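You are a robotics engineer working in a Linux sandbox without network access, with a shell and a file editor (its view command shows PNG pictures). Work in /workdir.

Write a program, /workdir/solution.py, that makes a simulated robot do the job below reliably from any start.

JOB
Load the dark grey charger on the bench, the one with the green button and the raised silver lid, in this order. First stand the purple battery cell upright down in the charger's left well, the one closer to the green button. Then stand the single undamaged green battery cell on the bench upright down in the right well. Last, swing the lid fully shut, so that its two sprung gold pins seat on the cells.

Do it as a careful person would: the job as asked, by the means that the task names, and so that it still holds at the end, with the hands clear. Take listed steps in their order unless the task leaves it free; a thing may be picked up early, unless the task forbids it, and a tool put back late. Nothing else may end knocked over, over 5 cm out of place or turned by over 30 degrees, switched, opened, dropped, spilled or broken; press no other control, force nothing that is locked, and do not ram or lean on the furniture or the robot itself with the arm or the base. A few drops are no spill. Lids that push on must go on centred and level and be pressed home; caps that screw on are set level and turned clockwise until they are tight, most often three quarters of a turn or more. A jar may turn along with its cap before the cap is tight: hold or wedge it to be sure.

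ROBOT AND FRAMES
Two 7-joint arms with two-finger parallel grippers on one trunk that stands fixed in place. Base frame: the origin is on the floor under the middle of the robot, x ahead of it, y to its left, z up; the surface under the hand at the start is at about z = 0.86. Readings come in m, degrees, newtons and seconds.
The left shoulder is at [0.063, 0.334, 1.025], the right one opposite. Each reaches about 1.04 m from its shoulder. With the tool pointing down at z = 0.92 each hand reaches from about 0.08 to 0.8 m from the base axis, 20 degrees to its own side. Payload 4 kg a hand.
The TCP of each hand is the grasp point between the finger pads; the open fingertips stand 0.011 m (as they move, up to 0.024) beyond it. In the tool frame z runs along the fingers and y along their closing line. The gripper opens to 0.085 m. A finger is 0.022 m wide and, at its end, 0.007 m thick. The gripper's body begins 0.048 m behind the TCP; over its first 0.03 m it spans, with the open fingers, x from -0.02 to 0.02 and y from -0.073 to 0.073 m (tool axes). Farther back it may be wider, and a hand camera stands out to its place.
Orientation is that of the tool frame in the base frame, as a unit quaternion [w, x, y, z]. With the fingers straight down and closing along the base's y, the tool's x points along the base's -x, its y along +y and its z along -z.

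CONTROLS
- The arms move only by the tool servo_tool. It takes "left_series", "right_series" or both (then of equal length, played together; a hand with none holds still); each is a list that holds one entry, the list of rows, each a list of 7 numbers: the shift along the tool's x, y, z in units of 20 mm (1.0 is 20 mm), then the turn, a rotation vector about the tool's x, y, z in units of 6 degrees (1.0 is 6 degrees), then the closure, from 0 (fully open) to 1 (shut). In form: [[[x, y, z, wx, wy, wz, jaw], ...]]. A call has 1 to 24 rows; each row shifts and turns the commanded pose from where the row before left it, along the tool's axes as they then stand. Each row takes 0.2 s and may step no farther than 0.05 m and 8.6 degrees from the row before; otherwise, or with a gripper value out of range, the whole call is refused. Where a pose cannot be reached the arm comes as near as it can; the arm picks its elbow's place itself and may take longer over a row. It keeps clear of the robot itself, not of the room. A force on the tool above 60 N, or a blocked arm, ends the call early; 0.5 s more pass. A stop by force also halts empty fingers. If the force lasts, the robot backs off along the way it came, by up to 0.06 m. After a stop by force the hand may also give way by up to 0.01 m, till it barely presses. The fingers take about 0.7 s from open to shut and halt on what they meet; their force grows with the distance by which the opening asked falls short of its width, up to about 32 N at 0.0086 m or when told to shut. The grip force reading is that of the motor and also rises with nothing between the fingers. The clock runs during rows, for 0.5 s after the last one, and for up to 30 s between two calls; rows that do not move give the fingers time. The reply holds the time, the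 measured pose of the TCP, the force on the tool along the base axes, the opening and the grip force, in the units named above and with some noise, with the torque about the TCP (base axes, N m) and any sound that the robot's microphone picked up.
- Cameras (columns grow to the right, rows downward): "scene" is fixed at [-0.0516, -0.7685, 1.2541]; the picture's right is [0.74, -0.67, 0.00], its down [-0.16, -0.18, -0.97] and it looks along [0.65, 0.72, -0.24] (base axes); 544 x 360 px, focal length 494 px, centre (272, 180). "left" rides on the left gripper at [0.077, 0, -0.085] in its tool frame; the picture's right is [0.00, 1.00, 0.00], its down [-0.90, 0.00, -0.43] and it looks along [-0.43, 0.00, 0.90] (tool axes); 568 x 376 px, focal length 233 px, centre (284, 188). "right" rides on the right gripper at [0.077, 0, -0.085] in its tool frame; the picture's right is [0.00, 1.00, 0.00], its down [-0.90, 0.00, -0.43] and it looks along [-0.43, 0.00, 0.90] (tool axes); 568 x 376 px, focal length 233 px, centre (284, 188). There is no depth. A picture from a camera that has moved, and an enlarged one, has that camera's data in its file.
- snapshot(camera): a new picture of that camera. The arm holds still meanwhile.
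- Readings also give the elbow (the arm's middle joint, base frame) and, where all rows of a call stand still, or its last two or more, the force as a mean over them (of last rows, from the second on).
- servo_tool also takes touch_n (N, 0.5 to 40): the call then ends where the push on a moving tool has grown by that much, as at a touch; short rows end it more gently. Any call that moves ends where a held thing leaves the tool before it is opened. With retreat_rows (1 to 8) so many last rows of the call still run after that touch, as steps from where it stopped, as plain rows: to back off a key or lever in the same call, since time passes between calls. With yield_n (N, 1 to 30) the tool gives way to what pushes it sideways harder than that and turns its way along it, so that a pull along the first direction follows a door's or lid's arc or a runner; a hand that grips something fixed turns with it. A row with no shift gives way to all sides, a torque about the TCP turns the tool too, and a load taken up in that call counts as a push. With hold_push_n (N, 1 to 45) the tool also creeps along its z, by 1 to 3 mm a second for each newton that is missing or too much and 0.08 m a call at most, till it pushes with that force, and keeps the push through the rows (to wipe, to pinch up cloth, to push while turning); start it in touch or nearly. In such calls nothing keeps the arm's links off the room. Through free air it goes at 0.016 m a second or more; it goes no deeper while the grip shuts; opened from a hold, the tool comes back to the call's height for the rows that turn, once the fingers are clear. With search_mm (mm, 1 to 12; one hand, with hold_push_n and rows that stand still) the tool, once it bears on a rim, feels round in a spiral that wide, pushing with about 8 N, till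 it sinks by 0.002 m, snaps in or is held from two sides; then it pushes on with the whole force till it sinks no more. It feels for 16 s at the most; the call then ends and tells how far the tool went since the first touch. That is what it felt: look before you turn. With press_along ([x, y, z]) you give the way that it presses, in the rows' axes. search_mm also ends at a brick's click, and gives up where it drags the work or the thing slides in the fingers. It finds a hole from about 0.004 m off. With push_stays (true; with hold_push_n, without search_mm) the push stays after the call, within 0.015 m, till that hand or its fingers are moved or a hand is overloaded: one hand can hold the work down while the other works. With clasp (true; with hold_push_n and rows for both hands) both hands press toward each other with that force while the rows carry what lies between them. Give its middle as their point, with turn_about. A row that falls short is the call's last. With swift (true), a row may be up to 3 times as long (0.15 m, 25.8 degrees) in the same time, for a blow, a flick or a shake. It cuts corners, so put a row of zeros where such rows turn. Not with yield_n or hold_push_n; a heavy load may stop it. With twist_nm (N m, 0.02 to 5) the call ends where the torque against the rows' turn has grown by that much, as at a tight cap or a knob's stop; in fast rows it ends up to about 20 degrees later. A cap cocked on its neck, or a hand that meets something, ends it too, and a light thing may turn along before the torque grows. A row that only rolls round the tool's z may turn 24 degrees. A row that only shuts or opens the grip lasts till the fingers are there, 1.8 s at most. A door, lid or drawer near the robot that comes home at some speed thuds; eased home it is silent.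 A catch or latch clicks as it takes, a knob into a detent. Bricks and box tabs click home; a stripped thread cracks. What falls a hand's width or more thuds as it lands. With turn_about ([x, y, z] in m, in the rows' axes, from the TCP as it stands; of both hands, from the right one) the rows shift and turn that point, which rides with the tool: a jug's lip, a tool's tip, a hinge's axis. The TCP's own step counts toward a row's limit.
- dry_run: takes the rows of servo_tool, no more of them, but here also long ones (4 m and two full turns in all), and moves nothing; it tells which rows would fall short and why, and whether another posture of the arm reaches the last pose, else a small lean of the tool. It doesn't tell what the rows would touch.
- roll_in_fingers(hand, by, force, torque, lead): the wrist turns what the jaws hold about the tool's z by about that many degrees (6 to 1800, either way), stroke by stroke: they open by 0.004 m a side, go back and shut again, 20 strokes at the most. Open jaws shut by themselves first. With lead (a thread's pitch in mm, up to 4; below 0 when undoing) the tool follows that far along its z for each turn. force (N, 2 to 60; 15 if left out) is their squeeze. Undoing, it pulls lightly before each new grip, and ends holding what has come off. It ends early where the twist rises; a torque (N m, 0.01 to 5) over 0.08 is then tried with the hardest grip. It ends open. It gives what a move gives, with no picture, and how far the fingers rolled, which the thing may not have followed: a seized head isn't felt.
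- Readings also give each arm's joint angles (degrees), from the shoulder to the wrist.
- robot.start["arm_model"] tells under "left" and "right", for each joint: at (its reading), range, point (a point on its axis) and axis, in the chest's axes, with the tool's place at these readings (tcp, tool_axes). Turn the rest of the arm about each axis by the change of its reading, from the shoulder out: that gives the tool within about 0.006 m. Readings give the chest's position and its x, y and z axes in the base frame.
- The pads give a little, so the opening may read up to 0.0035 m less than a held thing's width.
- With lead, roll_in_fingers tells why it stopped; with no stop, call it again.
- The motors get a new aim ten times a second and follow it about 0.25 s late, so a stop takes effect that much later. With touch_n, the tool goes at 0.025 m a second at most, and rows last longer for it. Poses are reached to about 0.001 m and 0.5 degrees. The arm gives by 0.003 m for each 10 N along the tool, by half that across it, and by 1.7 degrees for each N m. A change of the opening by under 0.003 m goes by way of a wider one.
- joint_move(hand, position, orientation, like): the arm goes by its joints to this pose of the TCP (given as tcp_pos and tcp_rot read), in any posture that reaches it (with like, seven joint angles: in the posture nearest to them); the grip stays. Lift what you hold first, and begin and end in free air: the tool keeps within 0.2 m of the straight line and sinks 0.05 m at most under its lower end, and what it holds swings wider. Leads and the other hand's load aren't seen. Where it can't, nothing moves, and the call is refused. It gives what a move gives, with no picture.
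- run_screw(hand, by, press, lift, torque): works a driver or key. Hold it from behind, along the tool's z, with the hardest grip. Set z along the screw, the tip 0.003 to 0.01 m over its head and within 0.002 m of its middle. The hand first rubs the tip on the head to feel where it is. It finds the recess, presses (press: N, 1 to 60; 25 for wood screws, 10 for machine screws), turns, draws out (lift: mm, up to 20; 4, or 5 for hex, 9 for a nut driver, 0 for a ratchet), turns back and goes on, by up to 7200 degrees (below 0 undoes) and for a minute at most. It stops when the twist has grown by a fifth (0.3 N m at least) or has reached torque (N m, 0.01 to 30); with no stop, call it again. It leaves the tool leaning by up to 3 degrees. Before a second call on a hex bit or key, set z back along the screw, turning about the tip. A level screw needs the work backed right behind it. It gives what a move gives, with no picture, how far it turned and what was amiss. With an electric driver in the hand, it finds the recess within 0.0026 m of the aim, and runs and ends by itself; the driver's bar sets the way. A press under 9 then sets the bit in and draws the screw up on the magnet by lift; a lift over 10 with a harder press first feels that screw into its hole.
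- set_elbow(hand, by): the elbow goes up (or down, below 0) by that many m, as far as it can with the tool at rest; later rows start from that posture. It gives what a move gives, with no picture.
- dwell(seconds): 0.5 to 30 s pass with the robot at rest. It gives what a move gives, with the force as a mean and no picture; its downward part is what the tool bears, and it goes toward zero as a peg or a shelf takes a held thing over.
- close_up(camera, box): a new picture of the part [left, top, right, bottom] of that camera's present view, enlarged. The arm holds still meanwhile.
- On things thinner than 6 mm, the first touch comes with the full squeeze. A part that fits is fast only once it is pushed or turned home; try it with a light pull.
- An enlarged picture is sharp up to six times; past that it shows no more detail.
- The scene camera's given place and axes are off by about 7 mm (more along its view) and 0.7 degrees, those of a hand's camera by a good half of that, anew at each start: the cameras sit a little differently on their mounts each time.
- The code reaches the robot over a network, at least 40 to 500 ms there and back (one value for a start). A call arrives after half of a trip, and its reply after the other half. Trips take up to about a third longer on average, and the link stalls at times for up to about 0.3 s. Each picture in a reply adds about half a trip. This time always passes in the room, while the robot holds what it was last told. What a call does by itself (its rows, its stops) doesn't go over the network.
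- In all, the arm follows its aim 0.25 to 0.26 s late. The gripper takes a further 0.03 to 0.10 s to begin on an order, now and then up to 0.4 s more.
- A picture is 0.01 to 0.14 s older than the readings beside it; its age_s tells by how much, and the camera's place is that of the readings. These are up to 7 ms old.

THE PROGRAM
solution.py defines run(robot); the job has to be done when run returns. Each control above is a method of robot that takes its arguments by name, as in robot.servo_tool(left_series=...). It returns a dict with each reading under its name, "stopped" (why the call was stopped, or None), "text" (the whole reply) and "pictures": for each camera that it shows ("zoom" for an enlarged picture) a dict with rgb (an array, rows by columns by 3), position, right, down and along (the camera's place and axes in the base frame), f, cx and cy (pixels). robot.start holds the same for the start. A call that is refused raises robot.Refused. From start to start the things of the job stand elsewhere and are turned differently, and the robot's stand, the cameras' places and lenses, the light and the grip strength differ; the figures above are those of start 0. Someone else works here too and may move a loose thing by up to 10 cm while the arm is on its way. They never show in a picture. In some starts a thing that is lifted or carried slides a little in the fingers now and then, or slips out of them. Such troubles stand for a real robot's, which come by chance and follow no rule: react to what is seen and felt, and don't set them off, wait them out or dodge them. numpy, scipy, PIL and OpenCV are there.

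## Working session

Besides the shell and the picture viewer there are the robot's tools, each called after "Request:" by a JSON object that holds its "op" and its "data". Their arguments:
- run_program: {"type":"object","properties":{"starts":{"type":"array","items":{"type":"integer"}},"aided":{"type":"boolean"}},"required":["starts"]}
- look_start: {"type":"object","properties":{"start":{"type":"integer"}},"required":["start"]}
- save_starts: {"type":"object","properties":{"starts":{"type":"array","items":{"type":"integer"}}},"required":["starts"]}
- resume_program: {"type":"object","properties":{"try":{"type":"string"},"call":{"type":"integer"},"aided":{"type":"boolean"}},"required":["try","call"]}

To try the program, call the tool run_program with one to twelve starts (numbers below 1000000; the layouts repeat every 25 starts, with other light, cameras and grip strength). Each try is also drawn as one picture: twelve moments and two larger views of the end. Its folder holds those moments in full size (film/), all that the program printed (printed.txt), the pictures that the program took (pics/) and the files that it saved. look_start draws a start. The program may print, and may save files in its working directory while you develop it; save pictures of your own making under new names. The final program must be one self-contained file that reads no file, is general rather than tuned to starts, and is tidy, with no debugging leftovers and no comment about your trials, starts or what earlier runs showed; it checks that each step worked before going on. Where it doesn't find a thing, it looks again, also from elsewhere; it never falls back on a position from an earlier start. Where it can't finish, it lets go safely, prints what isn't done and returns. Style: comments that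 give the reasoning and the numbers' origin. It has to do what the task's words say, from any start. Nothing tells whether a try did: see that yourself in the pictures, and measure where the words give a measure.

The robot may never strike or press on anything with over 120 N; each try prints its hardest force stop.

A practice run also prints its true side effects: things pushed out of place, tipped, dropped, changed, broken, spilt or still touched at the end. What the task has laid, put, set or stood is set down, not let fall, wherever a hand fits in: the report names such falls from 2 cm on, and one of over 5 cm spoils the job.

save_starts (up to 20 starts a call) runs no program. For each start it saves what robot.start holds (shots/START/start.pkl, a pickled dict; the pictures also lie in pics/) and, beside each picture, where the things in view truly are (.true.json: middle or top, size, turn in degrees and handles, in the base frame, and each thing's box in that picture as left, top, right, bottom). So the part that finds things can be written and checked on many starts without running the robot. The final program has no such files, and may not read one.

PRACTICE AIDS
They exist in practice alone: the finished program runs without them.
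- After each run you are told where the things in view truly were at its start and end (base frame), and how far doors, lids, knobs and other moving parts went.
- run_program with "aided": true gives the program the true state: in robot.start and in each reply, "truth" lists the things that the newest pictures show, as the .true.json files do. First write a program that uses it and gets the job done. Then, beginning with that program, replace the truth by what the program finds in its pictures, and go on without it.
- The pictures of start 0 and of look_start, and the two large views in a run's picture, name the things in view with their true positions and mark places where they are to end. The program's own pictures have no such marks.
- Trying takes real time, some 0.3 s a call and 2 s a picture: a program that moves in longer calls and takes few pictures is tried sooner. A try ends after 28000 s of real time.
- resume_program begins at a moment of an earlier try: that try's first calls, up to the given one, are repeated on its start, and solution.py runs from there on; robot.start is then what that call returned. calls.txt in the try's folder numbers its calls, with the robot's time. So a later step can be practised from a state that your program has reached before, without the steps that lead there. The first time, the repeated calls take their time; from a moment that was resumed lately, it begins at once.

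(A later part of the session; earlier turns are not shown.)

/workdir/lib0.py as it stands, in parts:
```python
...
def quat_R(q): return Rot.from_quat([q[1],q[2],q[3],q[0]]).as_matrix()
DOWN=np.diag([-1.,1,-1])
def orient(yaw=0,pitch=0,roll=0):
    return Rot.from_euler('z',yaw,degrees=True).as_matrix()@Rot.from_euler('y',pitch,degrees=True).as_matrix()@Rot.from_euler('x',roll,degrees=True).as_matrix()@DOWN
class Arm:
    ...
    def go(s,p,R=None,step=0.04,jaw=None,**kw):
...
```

```bash
cd /workdir; ls runs/003_start0 runs/003_start0/pics; cat runs/003_start0/calls.txt; head -60 runs/003_start0/printed.txt
```

```text
runs/003_start0:
calls.txt
explore.pkl
film
film.png
pics
printed.txt
solution.py

runs/003_start0/pics:
000_left.json
000_left.png
000_right.json
000_right.png
000_scene.json
000_scene.png
004_right.json
004_right.png
005_zoom.json
005_zoom.png
007_right.json
007_right.png
008_zoom.json
008_zoom.png
013_right.json
013_right.png
014_zoom.json
014_zoom.png
015_zoom.json
015_zoom.png
1 4.1 s servo_tool
2 6.1 s servo_tool
3 6.2 s snapshot
4 6.3 s close_up
5 7.8 s servo_tool
6 7.8 s snapshot
7 8.0 s close_up
8 9.3 s servo_tool
9 12.3 s servo_tool
10 14.6 s servo_tool
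11 14.7 s snapshot
12 14.8 s close_up
13 14.9 s close_up
time: 6.1
left_tcp_pos: [0.3506, 0.3513, 1.1984]
left_tcp_rot: [0.0, 0.0, 1.0, 0.0]
left_contact_force: [-0.4, -0.6, -0.1]
left_wrist_torque: [0.01, 0.0, -0.02]
left_finger_gap: 0.0853
left_grip_force: 0.0
left_joint angles: [65.8, -8.4, 59.5, 82.2, 7.4, 102.0, 175.0]
left_elbow: [0.0444, 0.3838, 1.4408]
right_tcp_pos: [0.5823, -0.2241, 1.1191]
right_tcp_rot: [-0.002, 0.001, 1.0, -0.002]
right_contact_force: [-0.1, 0.3, -0.6]
right_wrist_torque: [0.06, 0.01, -0.02]
right_finger_gap: 0.0852
right_grip_force: 0.0
right_joint angles: [31.7, 35.7, 48.3, 50.6, -26.3, 102.6, -175.5]
right_elbow: [0.2742, -0.2052, 1.366]
right joints allow a turn about the tool's z of: [0.0, -360.0]
chest position: [-0.0, -0.0, 1.0248]
chest axes: [[1.0, 0.0, 0.0], [0.0, 1.0, 0.0], [0.0, 0.0, 1.0]]
dict_keys(['stopped', 'text', 'time', 'left_tcp_pos', 'left_tcp_rot', 'left_contact_force', 'left_wrist_torque', 'left_finger_gap', 'left_grip_force', 'left_joint angles', 'left_elbow', 'right_tcp_pos', 'right_tcp_rot', 'right_contact_force', 'right_wrist_torque', 'right_finger_gap', 'right_grip_force', 'right_joint angles', 'right_elbow', "right joints allow a turn about the tool's z of", 'chest position', 'chest axes', 'truth', 'pictures']) dict_keys([])
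taken
1.88 times; it has an f, cx and cy of its own {'position': array([ 0.5057, -0.224 ,  1.2042]), 'right': array([9.e-04, 1.e+00, 7.e-04]), 'down': array([ 0.9033, -0.0011,  0.4291]), 'along': array([ 4.291e-01,  1.000e-04, -9.033e-01]), 'f': 437.9, 'cx': 284.0, 'cy': 165.4, 'age_s': 0.017, 'rgb': (376, 568, 3)}
time: 7.8
left_tcp_pos: [0.3505, 0.3513, 1.1984]
left_tcp_rot: [0.0, 0.0, 1.0, 0.0]
left_contact_force: [1.0, 0.9, 0.0]
left_wrist_torque: [-0.03, -0.03, -0.01]
left_finger_gap: 0.0853
left_grip_force: 0.0
left_joint angles: [65.8, -8.4, 59.6, 82.2, 7.4, 102.0, 175.1]
left_elbow: [0.0444, 0.3838, 1.4408]
right_tcp_pos: [0.6289, -0.2255, 1.0021]
right_tcp_rot: [0.0, 0.0, 1.0, 0.003]
right_contact_force: [-0.1, 0.1, 1.2]
right_wrist_torque: [-0.03, -0.03, 0.0]
right_finger_gap: 0.0852
right_grip_force: 0.0
right_joint angles: [29.9, 43.4, 45.6, 59.1, -29.8, 87.8, -172.1]
right_elbow: [0.3156, -0.1895, 1.3272]
right joints allow a turn about the tool's z of: [10.0, -360.0]
chest position: [-0.0001, -0.0, 1.0248]
chest axes: [[1.0, 0.0, 0.0001], [0.0, 1.0, 0.0], [-0.0001, 0.0, 1.0]]
time: 12.3
left_tcp_pos: [0.3507, 0.3513, 1.1983]
left_tcp_rot: [0.0, 0.0, 1.0, 0.0]
left_contact_force: [0.6, 0.3, -0.8]
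left_wrist_torque: [-0.04, 0.03, 0.02]
left_finger_gap: 0.0853
left_grip_force: 0.0
left_joint angles: [65.8, -8.4, 59.6, 82.2, 7.4, 102.0, 175.1]
left_elbow: [0.0442, 0.383, 1.4413]
right_tcp_pos: [0.6615, -0.2844, 1.121]
right_tcp_rot: [0.001, 0.709, -0.705, -0.001]
right_contact_force: [0.0, 0.3, -0.1]
right_wrist_torque: [0.01, -0.02, 0.03]
right_finger_gap: 0.0852
right_grip_force: 0.0
right_joint angles: [10.1, 49.5, 38.5, 17.6, -31.8, 116.3, -87.7]
right_elbow: [0.3794, -0.2786, 1.2971]
```

View /workdir/runs/003_start0/pics/005_zoom.png

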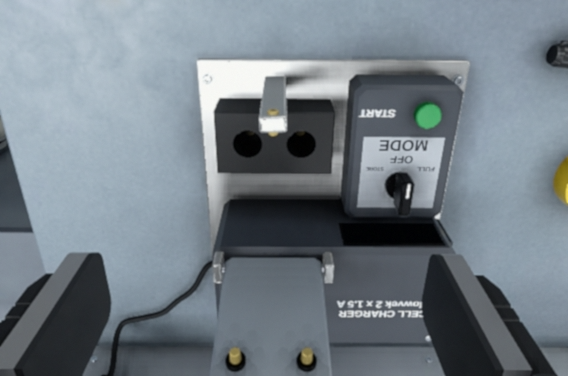

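View /workdir/runs/003_start0/pics/007_right.png

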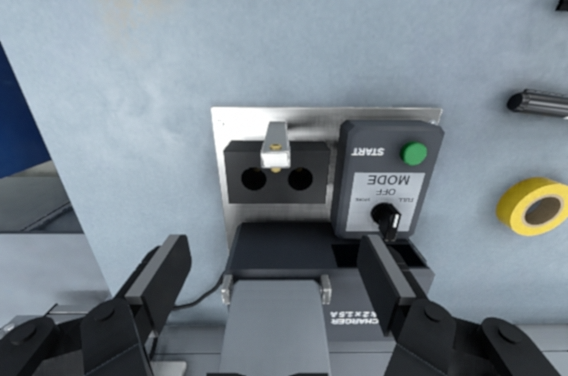

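View /workdir/runs/003_start0/pics/008_zoom.png

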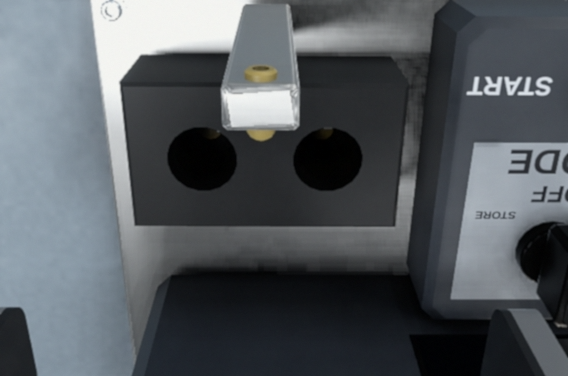

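View /workdir/runs/003_start0/pics/013_right.png

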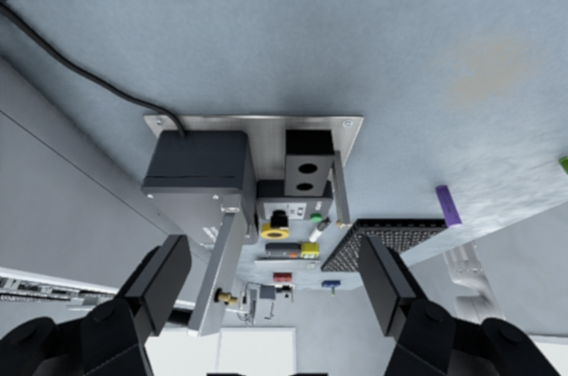

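View /workdir/runs/003_start0/pics/015_zoom.png

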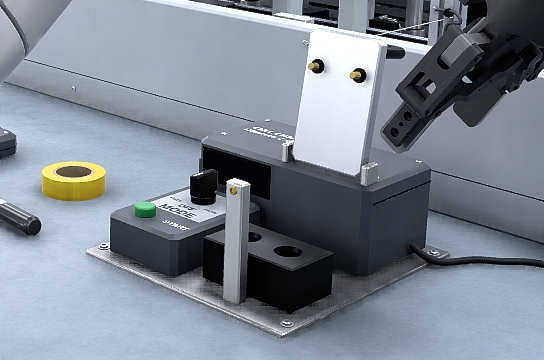

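```bash
cd /workdir; cat lib0.py > solution.py; cat >> solution.py <<'E'
def run(robot):
    T={t['name']:t for t in robot.start['truth']}
    W=(np.array(T['left charger well']['top'])+T['right charger well']['top'])/2
    a=Arm(robot,'right'); l=Arm(robot,'left')
    l.go([0.35,0.35,1.2],DOWN)
    shots=[]
    def zoom(tag,P,half,cam='right'):
        r=robot.snapshot(camera=cam); c=r['pictures'][cam]
        d=np.array(P)-c['position']; z=d@c['along']
        u=c['cx']+c['f']*(d@c['right'])/z; v=c['cy']+c['f']*(d@c['down'])/z; h=c['f']*half/z
        H,Wd=c['rgb'].shape[:2]
        box=[int(max(0,u-1.5*h)),int(max(0,v-h)),int(min(Wd,u+1.5*h)),int(min(H,v+h))]
        r2=robot.close_up(camera=cam,box=box); shots.append((tag,r2,r)); print(tag,box,r2['text'],r2['pictures']['zoom']['f'])
    zoom('s_lid',W+[0.1,0,0.14],0.05,'scene')
    zoom('s_all',W+[0.04,0,0.06],0.11,'scene')
    a.go([W[0]+0.02,W[1],1.1],DOWN)
    zoom('top_block',W+[-0.01,0,0.03],0.04)
    a.go([W[0]+0.02,W[1]+0.08,1.1],DOWN)
    zoom('top_block2',W+[-0.01,0,0.03],0.04)
    a.go([W[0]+0.15,W[1],1.12],DOWN)
    zoom('top_lid',W+[0.11,0,0.165],0.04)
    zoom('top_block3',W+[-0.01,0,0.03],0.04)
    a.go([W[0]+0.03,W[1]-0.06,1.12],orient(90,0))
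    a.go([W[0]+0.10,W[1]-0.10,1.06],orient(90,-55))
    zoom('side_lid',W+[0.1,0,0.14],0.07)
    a.go([W[0]-0.02,W[1]-0.10,1.0],orient(90,-55))
    a.go([W[0]-0.02,W[1]-0.10,0.93],orient(90,-55))
    zoom('side_post',W+[-0.02,0,0.04],0.06)
    print(a.last['text'])
    pickle.dump(shots,open('explore.pkl','wb'))
E
```

```text
(no output)
```

Request:
{"op": "run_program", "data": {"starts": [5], "aided": true}}

```text
start 5: the program ran to its end; ended at 22 s after 24 calls; force stops 0; side effects: none; picture: runs/004_start5/film.png
truly, at the start (base frame, m): purple battery cell middle [0.429, 0.044, 0.892], turned -175.0 degrees; left charger well top [0.63, -0.105, 0.872], turned 180.0 degrees; green battery cell middle [0.434, -0.116, 0.892], turned 178.0 degrees; right charger well top [0.63, -0.145, 0.872], turned 180.0 degrees; charger lid middle [0.717, -0.125, 1.004], turned to 100.0 degrees (shut 0.0, open 100.0); charger start button middle [0.605, -0.016, 0.904], slid to -0.0 (shut 0.0, open 0.004); tin lid middle [0.53, -0.6, 1.068], turned -90.0 degrees; charger mode switch middle [0.662, -0.029, 0.912], turned to 0.0 degrees (shut -60.0, open 60.0); quarantine tin middle [0.53, -0.6, 1.014], turned -90.0 degrees; sponge middle [0.35, -0.62, 0.976]
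truly, at the end (base frame, m): purple battery cell middle [0.429, 0.044, 0.892], turned -175.0 degrees; left charger well top [0.63, -0.105, 0.872], turned 180.0 degrees; green battery cell middle [0.434, -0.116, 0.892], turned 178.0 degrees; right charger well top [0.63, -0.145, 0.872], turned 180.0 degrees; charger lid middle [0.717, -0.125, 1.004], turned to 100.0 degrees (shut 0.0, open 100.0); charger right contact pin middle [0.706, -0.145, 1.026], slid to -0.0 (shut 0.0, open 0.004); charger left contact pin middle [0.706, -0.105, 1.026], slid to -0.0 (shut 0.0, open 0.004); charger mode switch middle [0.662, -0.029, 0.912], turned to 0.0 degrees (shut -60.0, open 60.0); charger start button middle [0.605, -0.016, 0.904], slid to -0.0 (shut 0.0, open 0.004); cell charger plug middle [0.866, -0.28, 0.955], turned -90.0 degrees; cell charger cord middle [0.82, -0.238, 0.875]; module tray middle [0.512, 0.494, 0.87], turned 180.0 degrees
truly, parts that move: charger lid turns from 0 (shut) to 100 (open) degrees: 100 at the start, 100 to 100 on the way, 100 at the end; charger start button slides from 0 (shut) to 4 (open) mm: -0 at the start, -0 to -0 on the way, -0 at the end; charger mode switch turns from -60 (shut) to 60 (open) degrees: 0 at the start, 0 to 0 on the way, 0 at the end; charger right contact pin slides from 0 (shut) to 4 (open) mm: -0 at the start, -0 to -0 on the way, -0 at the end; charger left contact pin slides from 0 (shut) to 4 (open) mm: -0 at the start, -0 to -0 on the way, -0 at the end
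s_lid [325, 215, 439, 291] 4.74 times; it has an f, cx and cy of its own 2342.6
s_all [223, 213, 453, 360] 2.37 times; it has an f, cx and cy of its own 1169.7
top_block [257, 131, 346, 191] 6.27 times; it has an f, cx and cy of its own 1459.7
top_block2 [256, 131, 345, 191] 6.27 times; it has an f, cx and cy of its own 1459.7
top_lid [248, 274, 363, 350] 4.94 times; it has an f, cx and cy of its own 1150.5
top_block3 [256, 131, 345, 190] 6.37 times; it has an f, cx and cy of its own 1484.4
side_lid [156, 155, 369, 297] 2.65 times; it has an f, cx and cy of its own 616.8
side_post [241, 33, 416, 150] 3.21 times; it has an f, cx and cy of its own 748.6
time: 20.9
left_tcp_pos: [0.3524, 0.3517, 1.1985]
left_tcp_rot: [0.0, 0.0, 1.0, 0.0]
left_contact_force: [-0.4, 0.1, -0.9]
left_wrist_torque: [-0.01, -0.01, -0.02]
left_finger_gap: 0.0852
left_grip_force: 0.1
left_joint angles: [67.3, -8.3, 61.2, 81.9, 7.4, 102.0, 175.3]
left_elbow: [0.0455, 0.3845, 1.4433]
right_tcp_pos: [0.6565, -0.1887, 1.0849]
right_tcp_rot: [0.158, -0.368, 0.902, 0.162]
right_contact_force: [-0.1, -0.2, -0.5]
right_wrist_torque: [-0.01, -0.02, -0.02]
right_finger_gap: 0.0851
right_grip_force: 0.0
right_joint angles: [161.2, -76.4, 43.1, 60.3, 90.5, 112.8, 175.3]
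right_elbow: [0.4475, -0.4555, 1.1274]
right hand out of reach, approached as far as the arm can: row 1 (row 1: joint 7 at its end (1 is at the shoulder); short by 0.023 m and 7.0 degrees)
right joints allow a turn about the tool's z of: [350.0, 0.0]
chest position: [0.0002, 0.0002, 1.0247]
chest axes: [[1.0, 0.0, 0.0], [0.0, 1.0, 0.0], [0.0, 0.0, 1.0]]
```

```bash
cd /workdir; python3 - <<'E'
import pickle, numpy as np
from PIL import Image
S=pickle.load(open('runs/004_start5/explore.pkl','rb'))
M=Image.new('RGB',(568*3,376*3))
for i,(t,z,r) in enumerate(S):
    M.paste(Image.fromarray(z['pictures']['zoom']['rgb']),((i%3)*568,(i//3)*376))
    print(t,r['right_tcp_pos'],r['right_joint angles'])
M.save('pics/m1.png')
E
```

```text
Traceback (most recent call last):
  File "<stdin>", line 7, in <module>
KeyError: 'right_tcp_pos'
```

View /workdir/pics/m1.png

```text
The path /workdir/pics/m1.png does not exist. Please provide a valid path.
```

```bash
cd /workdir; python3 - <<'E'
import pickle, numpy as np
from PIL import Image
S=pickle.load(open('runs/004_start5/explore.pkl','rb'))
M=Image.new('RGB',(568*3,376*3))
for i,(t,z,r) in enumerate(S):
    M.paste(Image.fromarray(z['pictures']['zoom']['rgb']),((i%3)*568,(i//3)*376))
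    print(t,r.keys(),z['pictures']['zoom']['position'],z['pictures']['zoom']['along'])
M.save('pics/m1.png')
E
```

```text
s_lid dict_keys(['stopped', 'text', 'taken', 'truth', 'pictures']) [ 0.9346 -0.6714  1.3452] [-0.5306  0.7599 -0.3755]
s_all dict_keys(['stopped', 'text', 'taken', 'truth', 'pictures']) [ 0.9346 -0.6714  1.3452] [-0.5306  0.7599 -0.3755]
top_block dict_keys(['stopped', 'text', 'taken', 'truth', 'pictures']) [ 0.5171 -0.1494  1.201 ] [ 0.4304  0.0021 -0.9027]
top_block2 dict_keys(['stopped', 'text', 'taken', 'truth', 'pictures']) [ 0.517  -0.1495  1.2007] [ 0.4309  0.003  -0.9024]
top_lid dict_keys(['stopped', 'text', 'taken', 'truth', 'pictures']) [ 0.5177 -0.1489  1.2007] [ 0.4309  0.0029 -0.9024]
top_block3 dict_keys(['stopped', 'text', 'taken', 'truth', 'pictures']) [ 0.5177 -0.1489  1.2008] [ 0.431   0.003  -0.9024]
side_lid dict_keys(['stopped', 'text', 'taken', 'truth', 'pictures']) [ 0.5925 -0.2662  1.1376] [ 0.4428  0.6141 -0.6534]
side_post dict_keys(['stopped', 'text', 'taken', 'truth', 'pictures']) [ 0.591  -0.2707  1.1299] [ 0.4411  0.6342 -0.635 ]
```

View /workdir/pics/m1.png

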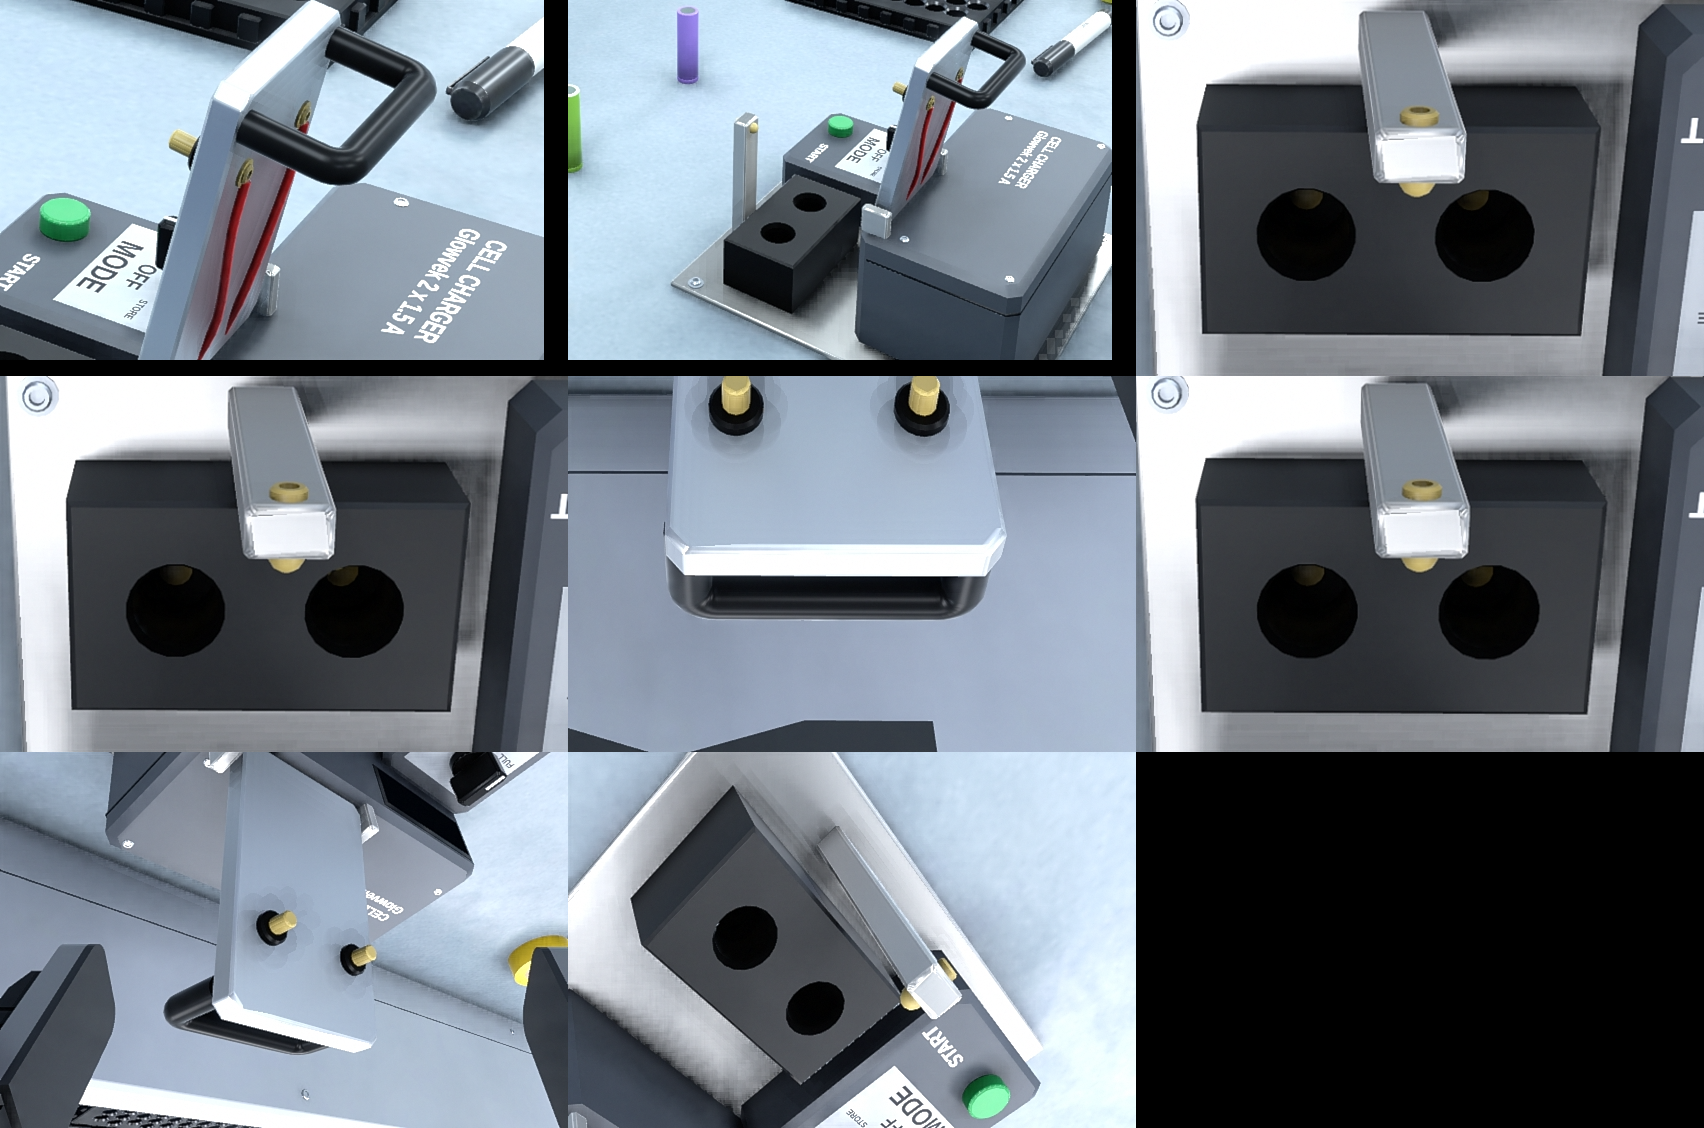

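```bash
cd /workdir; cat > kin.py <<'E'
import numpy as np, pickle
from scipy.spatial.transform import Rotation as Rot
from scipy.optimize import least_squares
from lib0 import *
class Kin:
    def __init__(s,start,hand):
        m=start['arm_model'][hand]
        s.at=np.array(m['at']); s.rng=np.array(m['range']); s.pt=np.array(m['point']); s.ax=np.array(m['axis']); s.ax/=np.linalg.norm(s.ax,axis=1)[:,None]
        s.tcp=np.array(m['tcp']); s.R=np.array(m['tool_axes']).T
        s.cp=np.array(start['chest position']); s.cR=np.array(start['chest axes']).T
    def fk(s,q):
        R=s.cR.copy(); t=s.cp.copy(); pts=[]
        Rs=Rot.from_rotvec(s.ax*np.radians(np.array(q)-s.at)[:,None]).as_matrix()
        for i in range(7):
            pts.append(R@s.pt[i]+t)
            t=t+R@(s.pt[i]-Rs[i]@s.pt[i]); R=R@Rs[i]
        return R@s.tcp+t,R@s.R,np.array(pts)
    def ik(s,p,R,q0,q3=None):
        def f(q):
            pp,RR,_=s.fk(q)
            return np.r_[(pp-p)*1000,np.degrees(Rot.from_matrix(RR@R.T).as_rotvec())*3,0.01*(q[2]-(q0[2] if q3 is None else q3))]
        r=least_squares(f,q0,bounds=(s.rng[:,0]-[0,0,0,0,0,0,90],s.rng[:,1]+[0,0,0,0,0,0,90]))
        return r.x,np.linalg.norm(r.fun[:6])
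if __name__=='__main__':
    np.set_printoptions(precision=4,suppress=True,linewidth=200)
    for st in range(13):
        S=pickle.load(open(f'shots/{st}/start.pkl','rb'))
        R=quat_R(S['right_tcp_rot']); c=S['pictures']['right']
        print(st,S['right_joint angles'],S['left_joint angles'],R.T@(c['position']-S['right_tcp_pos']),R.T@c['along'])
    S=pickle.load(open('shots/0/start.pkl','rb'))
    K=Kin(S,'right')
    print(K.fk([29.9, 43.4, 45.6, 59.1, -29.8, 87.8, -172.1])[:2], [0.6289, -0.2255, 1.0021])
    print(K.fk([-8.1, 50.2, 27.7, 46.6, -52.5, 103.0, -65.1])[0], [0.6615, -0.3448, 1.0202])
    print(K.fk([0,0,0,0,0,0,0]))
    for W in ([0.63,-0.225],[0.68,-0.025],[0.73,-0.075]):
      for dy in (0.02,-0.02):
        for yaw,th in ((0,10),(0,20),(-20,20),(45,20)):
            for z in (0.975,):
              for q3 in (0,-25):
                q,e=K.ik(np.array([W[0],W[1]+dy,z]),orient(yaw,-th),np.array([-20,50,q3,50,0,80,160.]))
                print(W,dy,yaw,th,z,q.round(0),round(e,1))
E
python3 kin.py
```

```text
0 [27.0, 2.4, 38.4, 80.3, -1.5, 97.8, -168.9] [37.6, 20.8, -11.9, 48.6, 4.5, 110.9, 132.9] [ 0.0761  0.     -0.085 ] [-0.4297  0.0009  0.903 ]
1 [-37.1, 11.9, -66.5, 75.6, 11.1, 99.3, 152.9] [33.1, 6.5, -1.2, 71.9, 0.1, 101.6, 145.7] [ 0.0772  0.0006 -0.0851] [-0.4292 -0.0008  0.9033]
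2 [40.7, -1.0, 13.1, 73.8, 0.2, 107.1, 152.5] [11.4, 6.1, -25.4, 80.8, 2.6, 93.6, 143.6] [ 0.0757  0.0003 -0.0849] [-0.4293 -0.0013  0.9032]
3 [88.0, -7.5, 52.9, 79.9, 6.1, 104.5, 146.2] [31.5, 24.3, -5.4, 55.7, 2.3, 100.1, 144.0] [ 0.0762 -0.0002 -0.0849] [-0.4315  0.0005  0.9021]
4 [-7.0, 13.8, -39.1, 74.0, 8.7, 95.2, 149.5] [32.3, 7.7, -4.1, 78.3, 0.6, 94.0, 143.6] [ 0.0772 -0.0002 -0.0849] [-0.4314 -0.0003  0.9022]
5 [129.9, -30.2, 72.5, 80.2, 30.2, 107.2, 129.8] [37.5, 11.8, -2.2, 73.3, 0.4, 94.9, 140.4] [ 0.0762 -0.0003 -0.085 ] [-0.4285  0.0034  0.9035]
6 [122.3, -29.8, 70.0, 87.0, 28.6, 102.4, 131.6] [41.8, 13.1, 1.9, 71.6, -0.4, 95.3, 140.1] [ 0.0773  0.0002 -0.085 ] [-0.4313  0.0014  0.9022]
7 [127.7, -24.1, 79.1, 77.7, 24.6, 105.7, 137.4] [29.7, 5.9, -4.9, 76.5, 0.5, 97.7, 145.5] [ 0.0765  0.0002 -0.0832] [-0.4296  0.0015  0.903 ]
8 [-31.7, 13.1, -62.9, 79.0, 11.7, 94.8, 150.5] [36.5, 8.9, -0.4, 76.8, 0.1, 94.2, 143.0] [ 0.0766 -0.0009 -0.0849] [-0.4314  0.0012  0.9021]
9 [30.6, 0.5, 2.5, 71.4, 0.0, 108.1, 151.9] [-27.6, 4.5, 14.0, 82.0, -1.1, 93.6, -138.5] [ 0.0766  0.0008 -0.0848] [-0.4295 -0.001   0.9031]
10 [131.9, -29.8, 74.2, 78.7, 30.2, 107.5, 129.9] [37.8, 10.0, 0.7, 68.0, 0.0, 102.0, 143.0] [ 0.0774  0.0004 -0.0852] [-0.4303 -0.002   0.9027]
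11 [83.1, -8.0, 48.5, 74.8, 6.4, 110.4, 147.3] [38.4, 9.5, 1.2, 76.1, -0.2, 94.4, 142.9] [ 0.0767 -0.0009 -0.085 ] [-0.4308 -0.0005  0.9024]
12 [34.7, 6.1, 0.2, 80.1, 0.0, 93.7, 145.4] [-2.8, 14.2, -35.1, 72.9, 8.1, 95.3, 149.3] [ 0.0747  0.0007 -0.082 ] [-0.4319 -0.0006  0.9019]
(array([ 0.6288, -0.2263,  1.0024]), array([[-1.    ,  0.0014, -0.    ],
       [ 0.0014,  1.    ,  0.0066],
       [ 0.    ,  0.0066, -1.    ]])) [0.6289, -0.2255, 1.0021]
[ 0.6611 -0.3447  1.0199] [0.6615, -0.3448, 1.0202]
(array([ 0.0597, -0.3287,  2.0694]), array([[-1.    , -0.0004, -0.0001],
       [ 0.0003, -1.    , -0.    ],
       [-0.0001, -0.    ,  1.    ]]), array([[ 0.0599, -0.33  ,  0.8964],
       [ 0.0598, -0.3354,  1.0248],
       [ 0.0598, -0.3418,  1.2352],
       [ 0.0598, -0.3354,  1.4455],
       [ 0.0597, -0.329 ,  1.654 ],
       [ 0.0597, -0.3289,  1.7599],
       [ 0.0597, -0.3287,  1.9274]]))
[0.63, -0.225] 0.02 0 10 0.975 [ 13.  33.  -0.  74.   3.  62. 166.] 0.0
[0.63, -0.225] 0.02 0 10 0.975 [ -0.  36. -25.  74.  20.  65. 154.] 0.0
[0.63, -0.225] 0.02 0 20 0.975 [ 15.  28.  -0.  87.   7.  46. 161.] 0.0
[0.63, -0.225] 0.02 0 20 0.975 [ -1.  30. -25.  86.  25.  49. 147.] 0.0
[0.63, -0.225] 0.02 -20 20 0.975 [ 19.  30.  -0.  84.  16.  52. 133.] 0.0
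[0.63, -0.225] 0.02 -20 20 0.975 [  4.  32. -25.  83.  33.  56. 121.] 0.0
[0.63, -0.225] 0.02 45 20 0.975 [  6.  30.  -0.  84. -16.  52. 228.] 0.0
[0.63, -0.225] 0.02 45 20 0.975 [-10.  32. -25.  83.   2.  51. 214.] 0.0
[0.63, -0.225] -0.02 0 10 0.975 [  9.  32.  -0.  76.   2.  62. 170.] 0.0
[0.63, -0.225] -0.02 0 10 0.975 [ -5.  35. -25.  76.  19.  63. 158.] 0.0
[0.63, -0.225] -0.02 0 20 0.975 [ 10.  27.  -0.  89.   5.  45. 167.] 0.0
[0.63, -0.225] -0.02 0 20 0.975 [ -6.  29. -25.  88.  23.  47. 153.] 0.0
[0.63, -0.225] -0.02 -20 20 0.975 [ 14.  28.  -0.  86.  15.  50. 138.] 0.0
[0.63, -0.225] -0.02 -20 20 0.975 [ -1.  31. -25.  85.  31.  54. 125.] 0.0
[0.63, -0.225] -0.02 45 20 0.975 [  1.  29.  -0.  84. -17.  53. 233.] 0.0
[0.63, -0.225] -0.02 45 20 0.975 [-14.  32. -25.  83.   0.  51. 219.] 0.0
[0.68, -0.025] 0.02 0 10 0.975 [ 30.  54.  -0.  35.   5.  82. 150.] 0.0
[0.68, -0.025] 0.02 0 10 0.975 [ 23.  56. -25.  35.  26.  84. 143.] 0.0
[0.68, -0.025] 0.02 0 20 0.975 [ 32.  45.  -0.  55.  12.  63. 144.] 0.0
[0.68, -0.025] 0.02 0 20 0.975 [ 22.  48. -25.  54.  33.  67. 134.] 0.0
[0.68, -0.025] 0.02 -20 20 0.975 [ 35.  50.  -0.  46.  17.  73. 122.] 0.0
[0.68, -0.025] 0.02 -20 20 0.975 [ 26.  52. -25.  45.  38.  77. 114.] 0.0
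[0.68, -0.025] 0.02 45 20 0.975 [ 25.  44.  -0.  58.  -8.  60. 203.] 0.0
[0.68, -0.025] 0.02 45 20 0.975 [ 14.  46. -25.  57.  14.  61. 191.] 0.0
[0.68, -0.025] -0.02 0 10 0.975 [ 27.  50.  -0.  44.   5.  78. 153.] 0.0
[0.68, -0.025] -0.02 0 10 0.975 [ 19.  52. -25.  43.  25.  80. 144.] 0.0
[0.68, -0.025] -0.02 0 20 0.975 [ 29.  42.  -0.  61.  11.  60. 147.] 0.0
[0.68, -0.025] -0.02 0 20 0.975 [ 18.  45. -25.  60.  32.  64. 136.] 0.0
[0.68, -0.025] -0.02 -20 20 0.975 [ 32.  46.  -0.  54.  17.  69. 124.] 0.0
[0.68, -0.025] -0.02 -20 20 0.975 [ 22.  48. -25.  53.  37.  73. 114.] 0.0
[0.68, -0.025] -0.02 45 20 0.975 [ 21.  42.  -0.  62.  -9.  58. 208.] 0.0
[0.68, -0.025] -0.02 45 20 0.975 [ 10.  44. -25.  61.  12.  59. 195.] 0.0
[0.73, -0.075] 0.02 0 10 0.975 [ 24.  60.   0.  22.   4.  89. 156.] 0.0
[0.73, -0.075] 0.02 0 10 0.975 [ 20.  61. -25.  22.  27.  90. 151.] 0.0
[0.73, -0.075] 0.02 0 20 0.975 [ 26.  49.   0.  48.   9.  65. 152.] 0.0
[0.73, -0.075] 0.02 0 20 0.975 [ 17.  51. -25.  48.  31.  69. 142.] 0.0
[0.73, -0.075] 0.02 -20 20 0.975 [ 29.  53.   0.  39.  15.  75. 129.] 0.0
[0.73, -0.075] 0.02 -20 20 0.975 [ 21.  55. -25.  39.  37.  78. 122.] 0.0
[0.73, -0.075] 0.02 45 20 0.975 [ 18.  49.  -0.  48. -10.  66. 209.] 0.0
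[0.73, -0.075] 0.02 45 20 0.975 [ 10.  51. -25.  47.  13.  66. 199.] 0.0
[0.73, -0.075] -0.02 0 10 0.975 [ 21.  55.  -0.  32.   4.  83. 159.] 0.0
[0.73, -0.075] -0.02 0 10 0.975 [ 15.  57. -25.  31.  25.  85. 152.] 0.0
[0.73, -0.075] -0.02 0 20 0.975 [ 23.  46.  -0.  54.   9.  62. 155.] 0.0
[0.73, -0.075] -0.02 0 20 0.975 [ 13.  48. -25.  53.  30.  65. 144.] 0.0
[0.73, -0.075] -0.02 -20 20 0.975 [ 25.  49.   0.  47.  15.  70. 131.] 0.0
[0.73, -0.075] -0.02 -20 20 0.975 [ 17.  52. -25.  46.  36.  74. 123.] 0.0
[0.73, -0.075] -0.02 45 20 0.975 [ 15.  47.  -0.  52. -11.  64. 213.] 0.0
[0.73, -0.075] -0.02 45 20 0.975 [  5.  49. -25.  52.  11.  64. 202.] 0.0
```

```bash
cd /workdir; cat > meas.py <<'E'
import pickle, numpy as np
from scipy.optimize import least_squares
np.set_printoptions(precision=4,suppress=True,linewidth=200)
S={t:z['pictures']['zoom'] for t,z,r in pickle.load(open('runs/004_start5/explore.pkl','rb'))}
def ray(c,u,v):
    d=c['along']+c['right']*(u-c['cx'])/c['f']+c['down']*(v-c['cy'])/c['f']; return c['position'],d/np.linalg.norm(d)
def tri(obs):
    A=np.zeros((3,3));b=np.zeros(3)
    for t,u,v in obs:
        o,d=ray(S[t],u,v); M=np.eye(3)-np.outer(d,d); A+=M; b+=M@o
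    return np.linalg.solve(A,b)
def onz(t,u,v,z):
    o,d=ray(S[t],u,v); return o+d*(z-o[2])/d[2]
a=tri([('top_block',1306-1136,234),('side_post',745-568,937-752)]); b=tri([('top_block',1485-1136,235),('side_post',815-568,1008-752)])
print(a,b,np.linalg.norm(a-b))
m=(a+b)/2
print('post top',tri([('top_block',1420-1136,160),('side_post',937-568,995-752)])-m)
print('ball tip',tri([('top_block',1416-1136,190),('side_post',908-568,999-752)])-m)
for u,v in ((1199,128),(1599,128),(1205,334),(1584,334)): print('corner',onz('top_block',u-1136,v,m[2])-m)
zt=tri([('top_block',1420-1136,160),('side_post',937-568,995-752)])[2]
for u,v in ((1374,135),(1467,135),(1374,183),(1465,183)): print('post',onz('top_block',u-1136,v,zt)-m)
for u,v in ((1257,234),(1356,234),(1306,188),(1306,281)): print('hole',onz('top_block',u-1136,v,m[2])-a)
print('pins', tri([('top_lid',736-568,412-376),('side_lid',274,928-752)]),tri([('top_lid',922-568,412-376),('side_lid',357,960-752)]))
print('lid corners', tri([('top_lid',688-568,548-376),('side_lid',236,1012-752)]),tri([('top_lid',988-568,546-376),('side_lid',372,1045-752)]))
print('lid width', onz('top_lid',667-568,528-376,1.05),onz('top_lid',1005-568,528-376,1.05))
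print('handle width', onz('top_lid',667-568,575-376,1.04),onz('top_lid',989-568,575-376,1.04))
E
python3 meas.py
```

```text
[ 0.6321 -0.1489  0.9028] [ 0.6325 -0.1098  0.9025] 0.03907162785961778
post top [-0.0359  0.0001  0.0592]
ball tip [-0.0289 -0.0001  0.0533]
corner [-0.0264 -0.0428  0.    ]
corner [-0.0264  0.0415  0.    ]
corner [ 0.0213 -0.043   0.    ]
corner [0.0213 0.0422 0.    ]
post [-0.0428 -0.0087  0.0592]
post [-0.0428  0.007   0.0592]
post [-0.0343 -0.0086  0.0592]
post [-0.0343  0.0071  0.0592]
hole [-0.0025 -0.0114 -0.0002]
hole [-0.0024  0.0101 -0.0002]
hole [-0.013  -0.0007 -0.0002]
hole [ 0.0086 -0.0008 -0.0002]
pins [ 0.7087 -0.1503  1.0262] [ 0.7087 -0.1115  1.0262]
lid corners [ 0.7181 -0.1596  1.0518] [ 0.7172 -0.1019  1.0518]
lid width [ 0.7115 -0.1634  1.05  ] [ 0.7117 -0.0988  1.05  ]
handle width [ 0.7387 -0.1647  1.04  ] [ 0.7389 -0.0974  1.04  ]
```

```bash
cd /workdir; cat > lib1.py <<'E'
from scipy.optimize import least_squares
np.set_printoptions(precision=4,suppress=True,linewidth=200)
class Kin:
    def __init__(s,start,hand):
        m=start['arm_model'][hand]
        s.at=np.array(m['at']); s.rng=np.array(m['range']); s.pt=np.array(m['point']); s.ax=np.array(m['axis']); s.ax/=np.linalg.norm(s.ax,axis=1)[:,None]
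        s.tcp=np.array(m['tcp']); s.R=np.array(m['tool_axes']).T
        s.cp=np.array(start['chest position']); s.cR=np.array(start['chest axes']).T
    def fk(s,q):
        R=s.cR.copy(); t=s.cp.copy(); pts=[]
        Rs=Rot.from_rotvec(s.ax*np.radians(np.array(q)-s.at)[:,None]).as_matrix()
        for i in range(7):
            pts.append(R@s.pt[i]+t)
            t=t+R@(s.pt[i]-Rs[i]@s.pt[i]); R=R@Rs[i]
        return R@s.tcp+t,R@s.R,np.array(pts)
    def ik(s,p,R,q0,q3=None):
        def f(q):
            pp,RR,_=s.fk(q)
            return np.r_[(pp-p)*1000,np.degrees(Rot.from_matrix(RR@R.T).as_rotvec())*3,0.01*(q[2]-(q0[2] if q3 is None else q3))]
        r=least_squares(f,q0,bounds=(s.rng[:,0],s.rng[:,1]))
        return r.x,np.linalg.norm(r.fun[:6])
def Rq(R):
    x,y,z,w=Rot.from_matrix(R).as_quat(); return [float(w),float(x),float(y),float(z)]
def brief(r,tag=''):
    base=('time','left_','right_','chest','right joints','left joints')
    extra=[l for l in r['text'].split('\n') if not l.startswith(base)]
    print(tag,r['time'],r['right_tcp_pos'],'F',r['right_contact_force'],'gap',r['right_finger_gap'],r['right_grip_force'],'q',r['right_joint angles'],r['stopped'],extra)
def tr(r,name):
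    for t in r['truth']:
        if t['name']==name: return t
E
cat lib0.py lib1.py > solution.py; cat >> solution.py <<'E'
def run(robot):
    T={t['name']:t for t in robot.start['truth']}
    W=(np.array(T['left charger well']['top'])+T['right charger well']['top'])/2
    a=Arm(robot,'right'); l=Arm(robot,'left'); K=Kin(robot.start,'right'); KL=Kin(robot.start,'left')
    q,e=KL.ik(np.array([0.33,0.45,1.18]),orient(60),np.array([-20,10,0,80,0,90,140.]))
    r=robot.joint_move(hand='left',position=[0.33,0.45,1.18],orientation=Rq(orient(60)),like=q.tolist()); print(r['text'])
    R=orient(0,-18)
    p=np.array([0.45,-0.1,1.12])
    q,e=K.ik(p,R,np.array([0,30,-25,80,20,60,140.])); print(q,e)
    a.last=robot.joint_move(hand='right',position=p.tolist(),orientation=Rq(R),like=q.tolist()); brief(a.last,'jm')
    for i in range(3):
        a.last=robot.servo_tool(right_series=[[[0,0,0,0,0,0,0]]]); brief(a.last,'zero')
    for i in range(3):
        a.last=robot.servo_tool(right_series=[[[0,0.025,0,0,0,0,0]]]); brief(a.last,'0.5mm')
    shots=[]
    def snap(tag):
        r=robot.snapshot(camera='right'); shots.append((tag,r['pictures']['right'],a.last,r['truth'])); return r
    def fine(p,R,n=3):
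        for i in range(n):
            brief(a.go(p,R),'  err %s'%((a.p-p)*1000))
    for name,well in (('purple battery cell',0.02),('green battery cell',-0.02)):
        c=np.array(tr(snap('s'),name)['centre']) if tr(snap('s'),name) else np.array(T[name]['centre'])
        g=np.array([c[0],c[1],0.922])
        brief(a.go(g+[0,0,0.08],R,jaw=0.45),'above'); snap('above')
        fine(g,R,2); snap('at')
        brief(a.go(g,R,jaw=1.0),'close'); snap('closed')
        brief(a.go(g+[0,0,0.115],R),'lift'); print(tr(snap('lift'),name))
        t=W+[0,well,0.062]
        brief(a.go(t+[0,0,0.1],R),'over'); print(tr(snap('over'),name))
        fine(t+[0,0,0.036],R,3); print(tr(snap('mouth'),name))
        brief(a.go(t+[0,0,-0.004],R,step=0.004,touch_n=4),'ins'); print(tr(snap('in'),name))
        brief(a.go(a.p,R,jaw=0.68),'open'); print(tr(snap('open'),name))
        brief(a.go(a.p+[0,0,0.1],R),'up'); print(tr(snap('up'),name))
        brief(a.go(p,R),'home')
    pickle.dump(shots,open('explore.pkl','wb'))
E
```

```text
(no output)
```

Request:
{"op": "run_program", "data": {"starts": [5], "aided": true}}

```text
start 5: the program ran to its end; ended at 66 s after 56 calls; force stops 0; side effects: purple cell tipped; purple cell was dropped, not set down; picture: runs/005_start5/film.png
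truly, at the start (base frame, m): purple battery cell middle [0.429, 0.044, 0.892], turned -175.0 degrees; left charger well top [0.63, -0.105, 0.872], turned 180.0 degrees; green battery cell middle [0.434, -0.116, 0.892], turned 178.0 degrees; right charger well top [0.63, -0.145, 0.872], turned 180.0 degrees; charger lid middle [0.717, -0.125, 1.004], turned to 100.0 degrees (shut 0.0, open 100.0); charger start button middle [0.605, -0.016, 0.904], slid to -0.0 (shut 0.0, open 0.004); tin lid middle [0.53, -0.6, 1.068], turned -90.0 degrees; charger mode switch middle [0.662, -0.029, 0.912], turned to 0.0 degrees (shut -60.0, open 60.0); quarantine tin middle [0.53, -0.6, 1.014], turned -90.0 degrees; sponge middle [0.35, -0.62, 0.976]
truly, at the end (base frame, m): purple battery cell middle [0.512, -0.108, 0.869], turned 94.0 degrees; left charger well top [0.63, -0.105, 0.872], turned 180.0 degrees; green battery cell middle [0.63, -0.146, 0.904], turned 178.0 degrees; right charger well top [0.63, -0.145, 0.872], turned 180.0 degrees; charger lid middle [0.717, -0.125, 1.004], turned to 100.0 degrees (shut 0.0, open 100.0); charger start button middle [0.605, -0.016, 0.904], slid to -0.0 (shut 0.0, open 0.004); charger mode switch middle [0.662, -0.029, 0.912], turned to 0.0 degrees (shut -60.0, open 60.0); module tray middle [0.512, 0.494, 0.87], turned 180.0 degrees
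truly, parts that move: charger lid turns from 0 (shut) to 100 (open) degrees: 100 at the start, 100 to 100 on the way, 100 at the end; charger start button slides from 0 (shut) to 4 (open) mm: -0 at the start, -0 to -0 on the way, -0 at the end; charger mode switch turns from -60 (shut) to 60 (open) degrees: 0 at the start, 0 to 0 on the way, 0 at the end; charger left contact pin slides from 0 (shut) to 4 (open) mm: -0 at the start, -0 to -0 on the way, -0 at the end; charger right contact pin slides from 0 (shut) to 4 (open) mm: -0 at the start, -0 to -0 on the way, -0 at the end
.922] F [0.6, -0.4, 0.6] gap 0.0185 31.7 q [17.5, 18.6, -25.5, 115.3, 33.1, 38.5, 114.5] None []
lift 48.9 [0.4315, -0.1153, 1.0383] F [-0.3, -0.8, 0.0] gap 0.0185 32.2 q [10.6, 9.3, -31.2, 102.3, 19.6, 57.0, 130.0] None []
{'name': 'green battery cell', 'centre': [0.431, -0.115, 1.008], 'size': [0.018, 0.018, 0.065], 'yaw': 178.0, 'tilt': 0, 'foot_top_z': [0.976, 1.041]}
over 51.5 [0.6324, -0.1449, 1.0318] F [-0.5, 0.8, -0.9] gap 0.0185 31.8 q [6.8, 31.4, -25.1, 72.3, 23.1, 63.9, 145.7] None []
{'name': 'green battery cell', 'centre': [0.632, -0.146, 1.002], 'size': [0.018, 0.018, 0.065], 'yaw': 178.0, 'tilt': 0, 'foot_top_z': [0.969, 1.034]}
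  err [-1.1  0.2 -0.8] 53.1 [0.6289, -0.1448, 0.9692] F [-0.3, 0.3, 0.9] gap 0.0185 32.3 q [7.1, 33.5, -23.8, 80.8, 25.7, 53.8, 141.8] None []
  err [ 0.1  1.1 -0.9] 54.3 [0.6301, -0.1439, 0.9691] F [0.1, 1.3, -0.7] gap 0.0185 31.8 q [7.2, 33.8, -23.8, 80.3, 25.7, 54.2, 141.9] None []
  err [-0.1  0.8  0.3] 55.2 [0.6299, -0.1442, 0.9703] F [0.4, -0.5, -0.7] gap 0.0185 31.6 q [7.1, 33.7, -23.8, 80.2, 25.6, 54.3, 142.0] None []
{'name': 'green battery cell', 'centre': [0.629, -0.144, 0.941], 'size': [0.018, 0.018, 0.065], 'yaw': 178.0, 'tilt': 0, 'foot_top_z': [0.909, 0.974]}
ins 58.9 [0.631, -0.1457, 0.934] F [-0.6, -0.2, -0.2] gap 0.0185 31.7 q [7.3, 35.6, -22.8, 84.2, 27.5, 48.4, 139.8] stopped in row 11 (right hand): the force on the tool changed by as much as was asked; the commanded pose now lies on the row's line, as far along as the tool got ["stopped in row 11 (right hand): the force on the tool changed by as much as was asked; the commanded pose now lies on the row's line, as far along as the tool got"]
{'name': 'green battery cell', 'centre': [0.63, -0.146, 0.905], 'size': [0.018, 0.018, 0.065], 'yaw': 178.0, 'tilt': 0, 'foot_top_z': [0.872, 0.937]}
open 60.8 [0.6313, -0.1466, 0.934] F [-0.5, 0.0, -0.1] gap 0.0269 0.1 q [7.3, 35.9, -22.8, 83.5, 27.4, 49.2, 140.1] None []
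{'name': 'green battery cell', 'centre': [0.63, -0.146, 0.904], 'size': [0.018, 0.018, 0.065], 'yaw': 178.0, 'tilt': 0, 'foot_top_z': [0.872, 0.937]}
up 62.7 [0.631, -0.1468, 1.0356] F [0.9, 0.3, -0.8] gap 0.0269 0.1 q [6.1, 31.0, -26.1, 72.7, 23.7, 64.0, 145.3] None []
{'name': 'green battery cell', 'centre': [0.63, -0.146, 0.904], 'size': [0.018, 0.018, 0.065], 'yaw': 178.0, 'tilt': 0, 'foot_top_z': [0.872, 0.937]}
home 66.0 [0.4478, -0.0989, 1.1214] F [-0.7, -0.1, 0.1] gap 0.0269 0.0 q [12.3, 10.1, -31.7, 85.8, 18.4, 72.7, 133.6] None []
```

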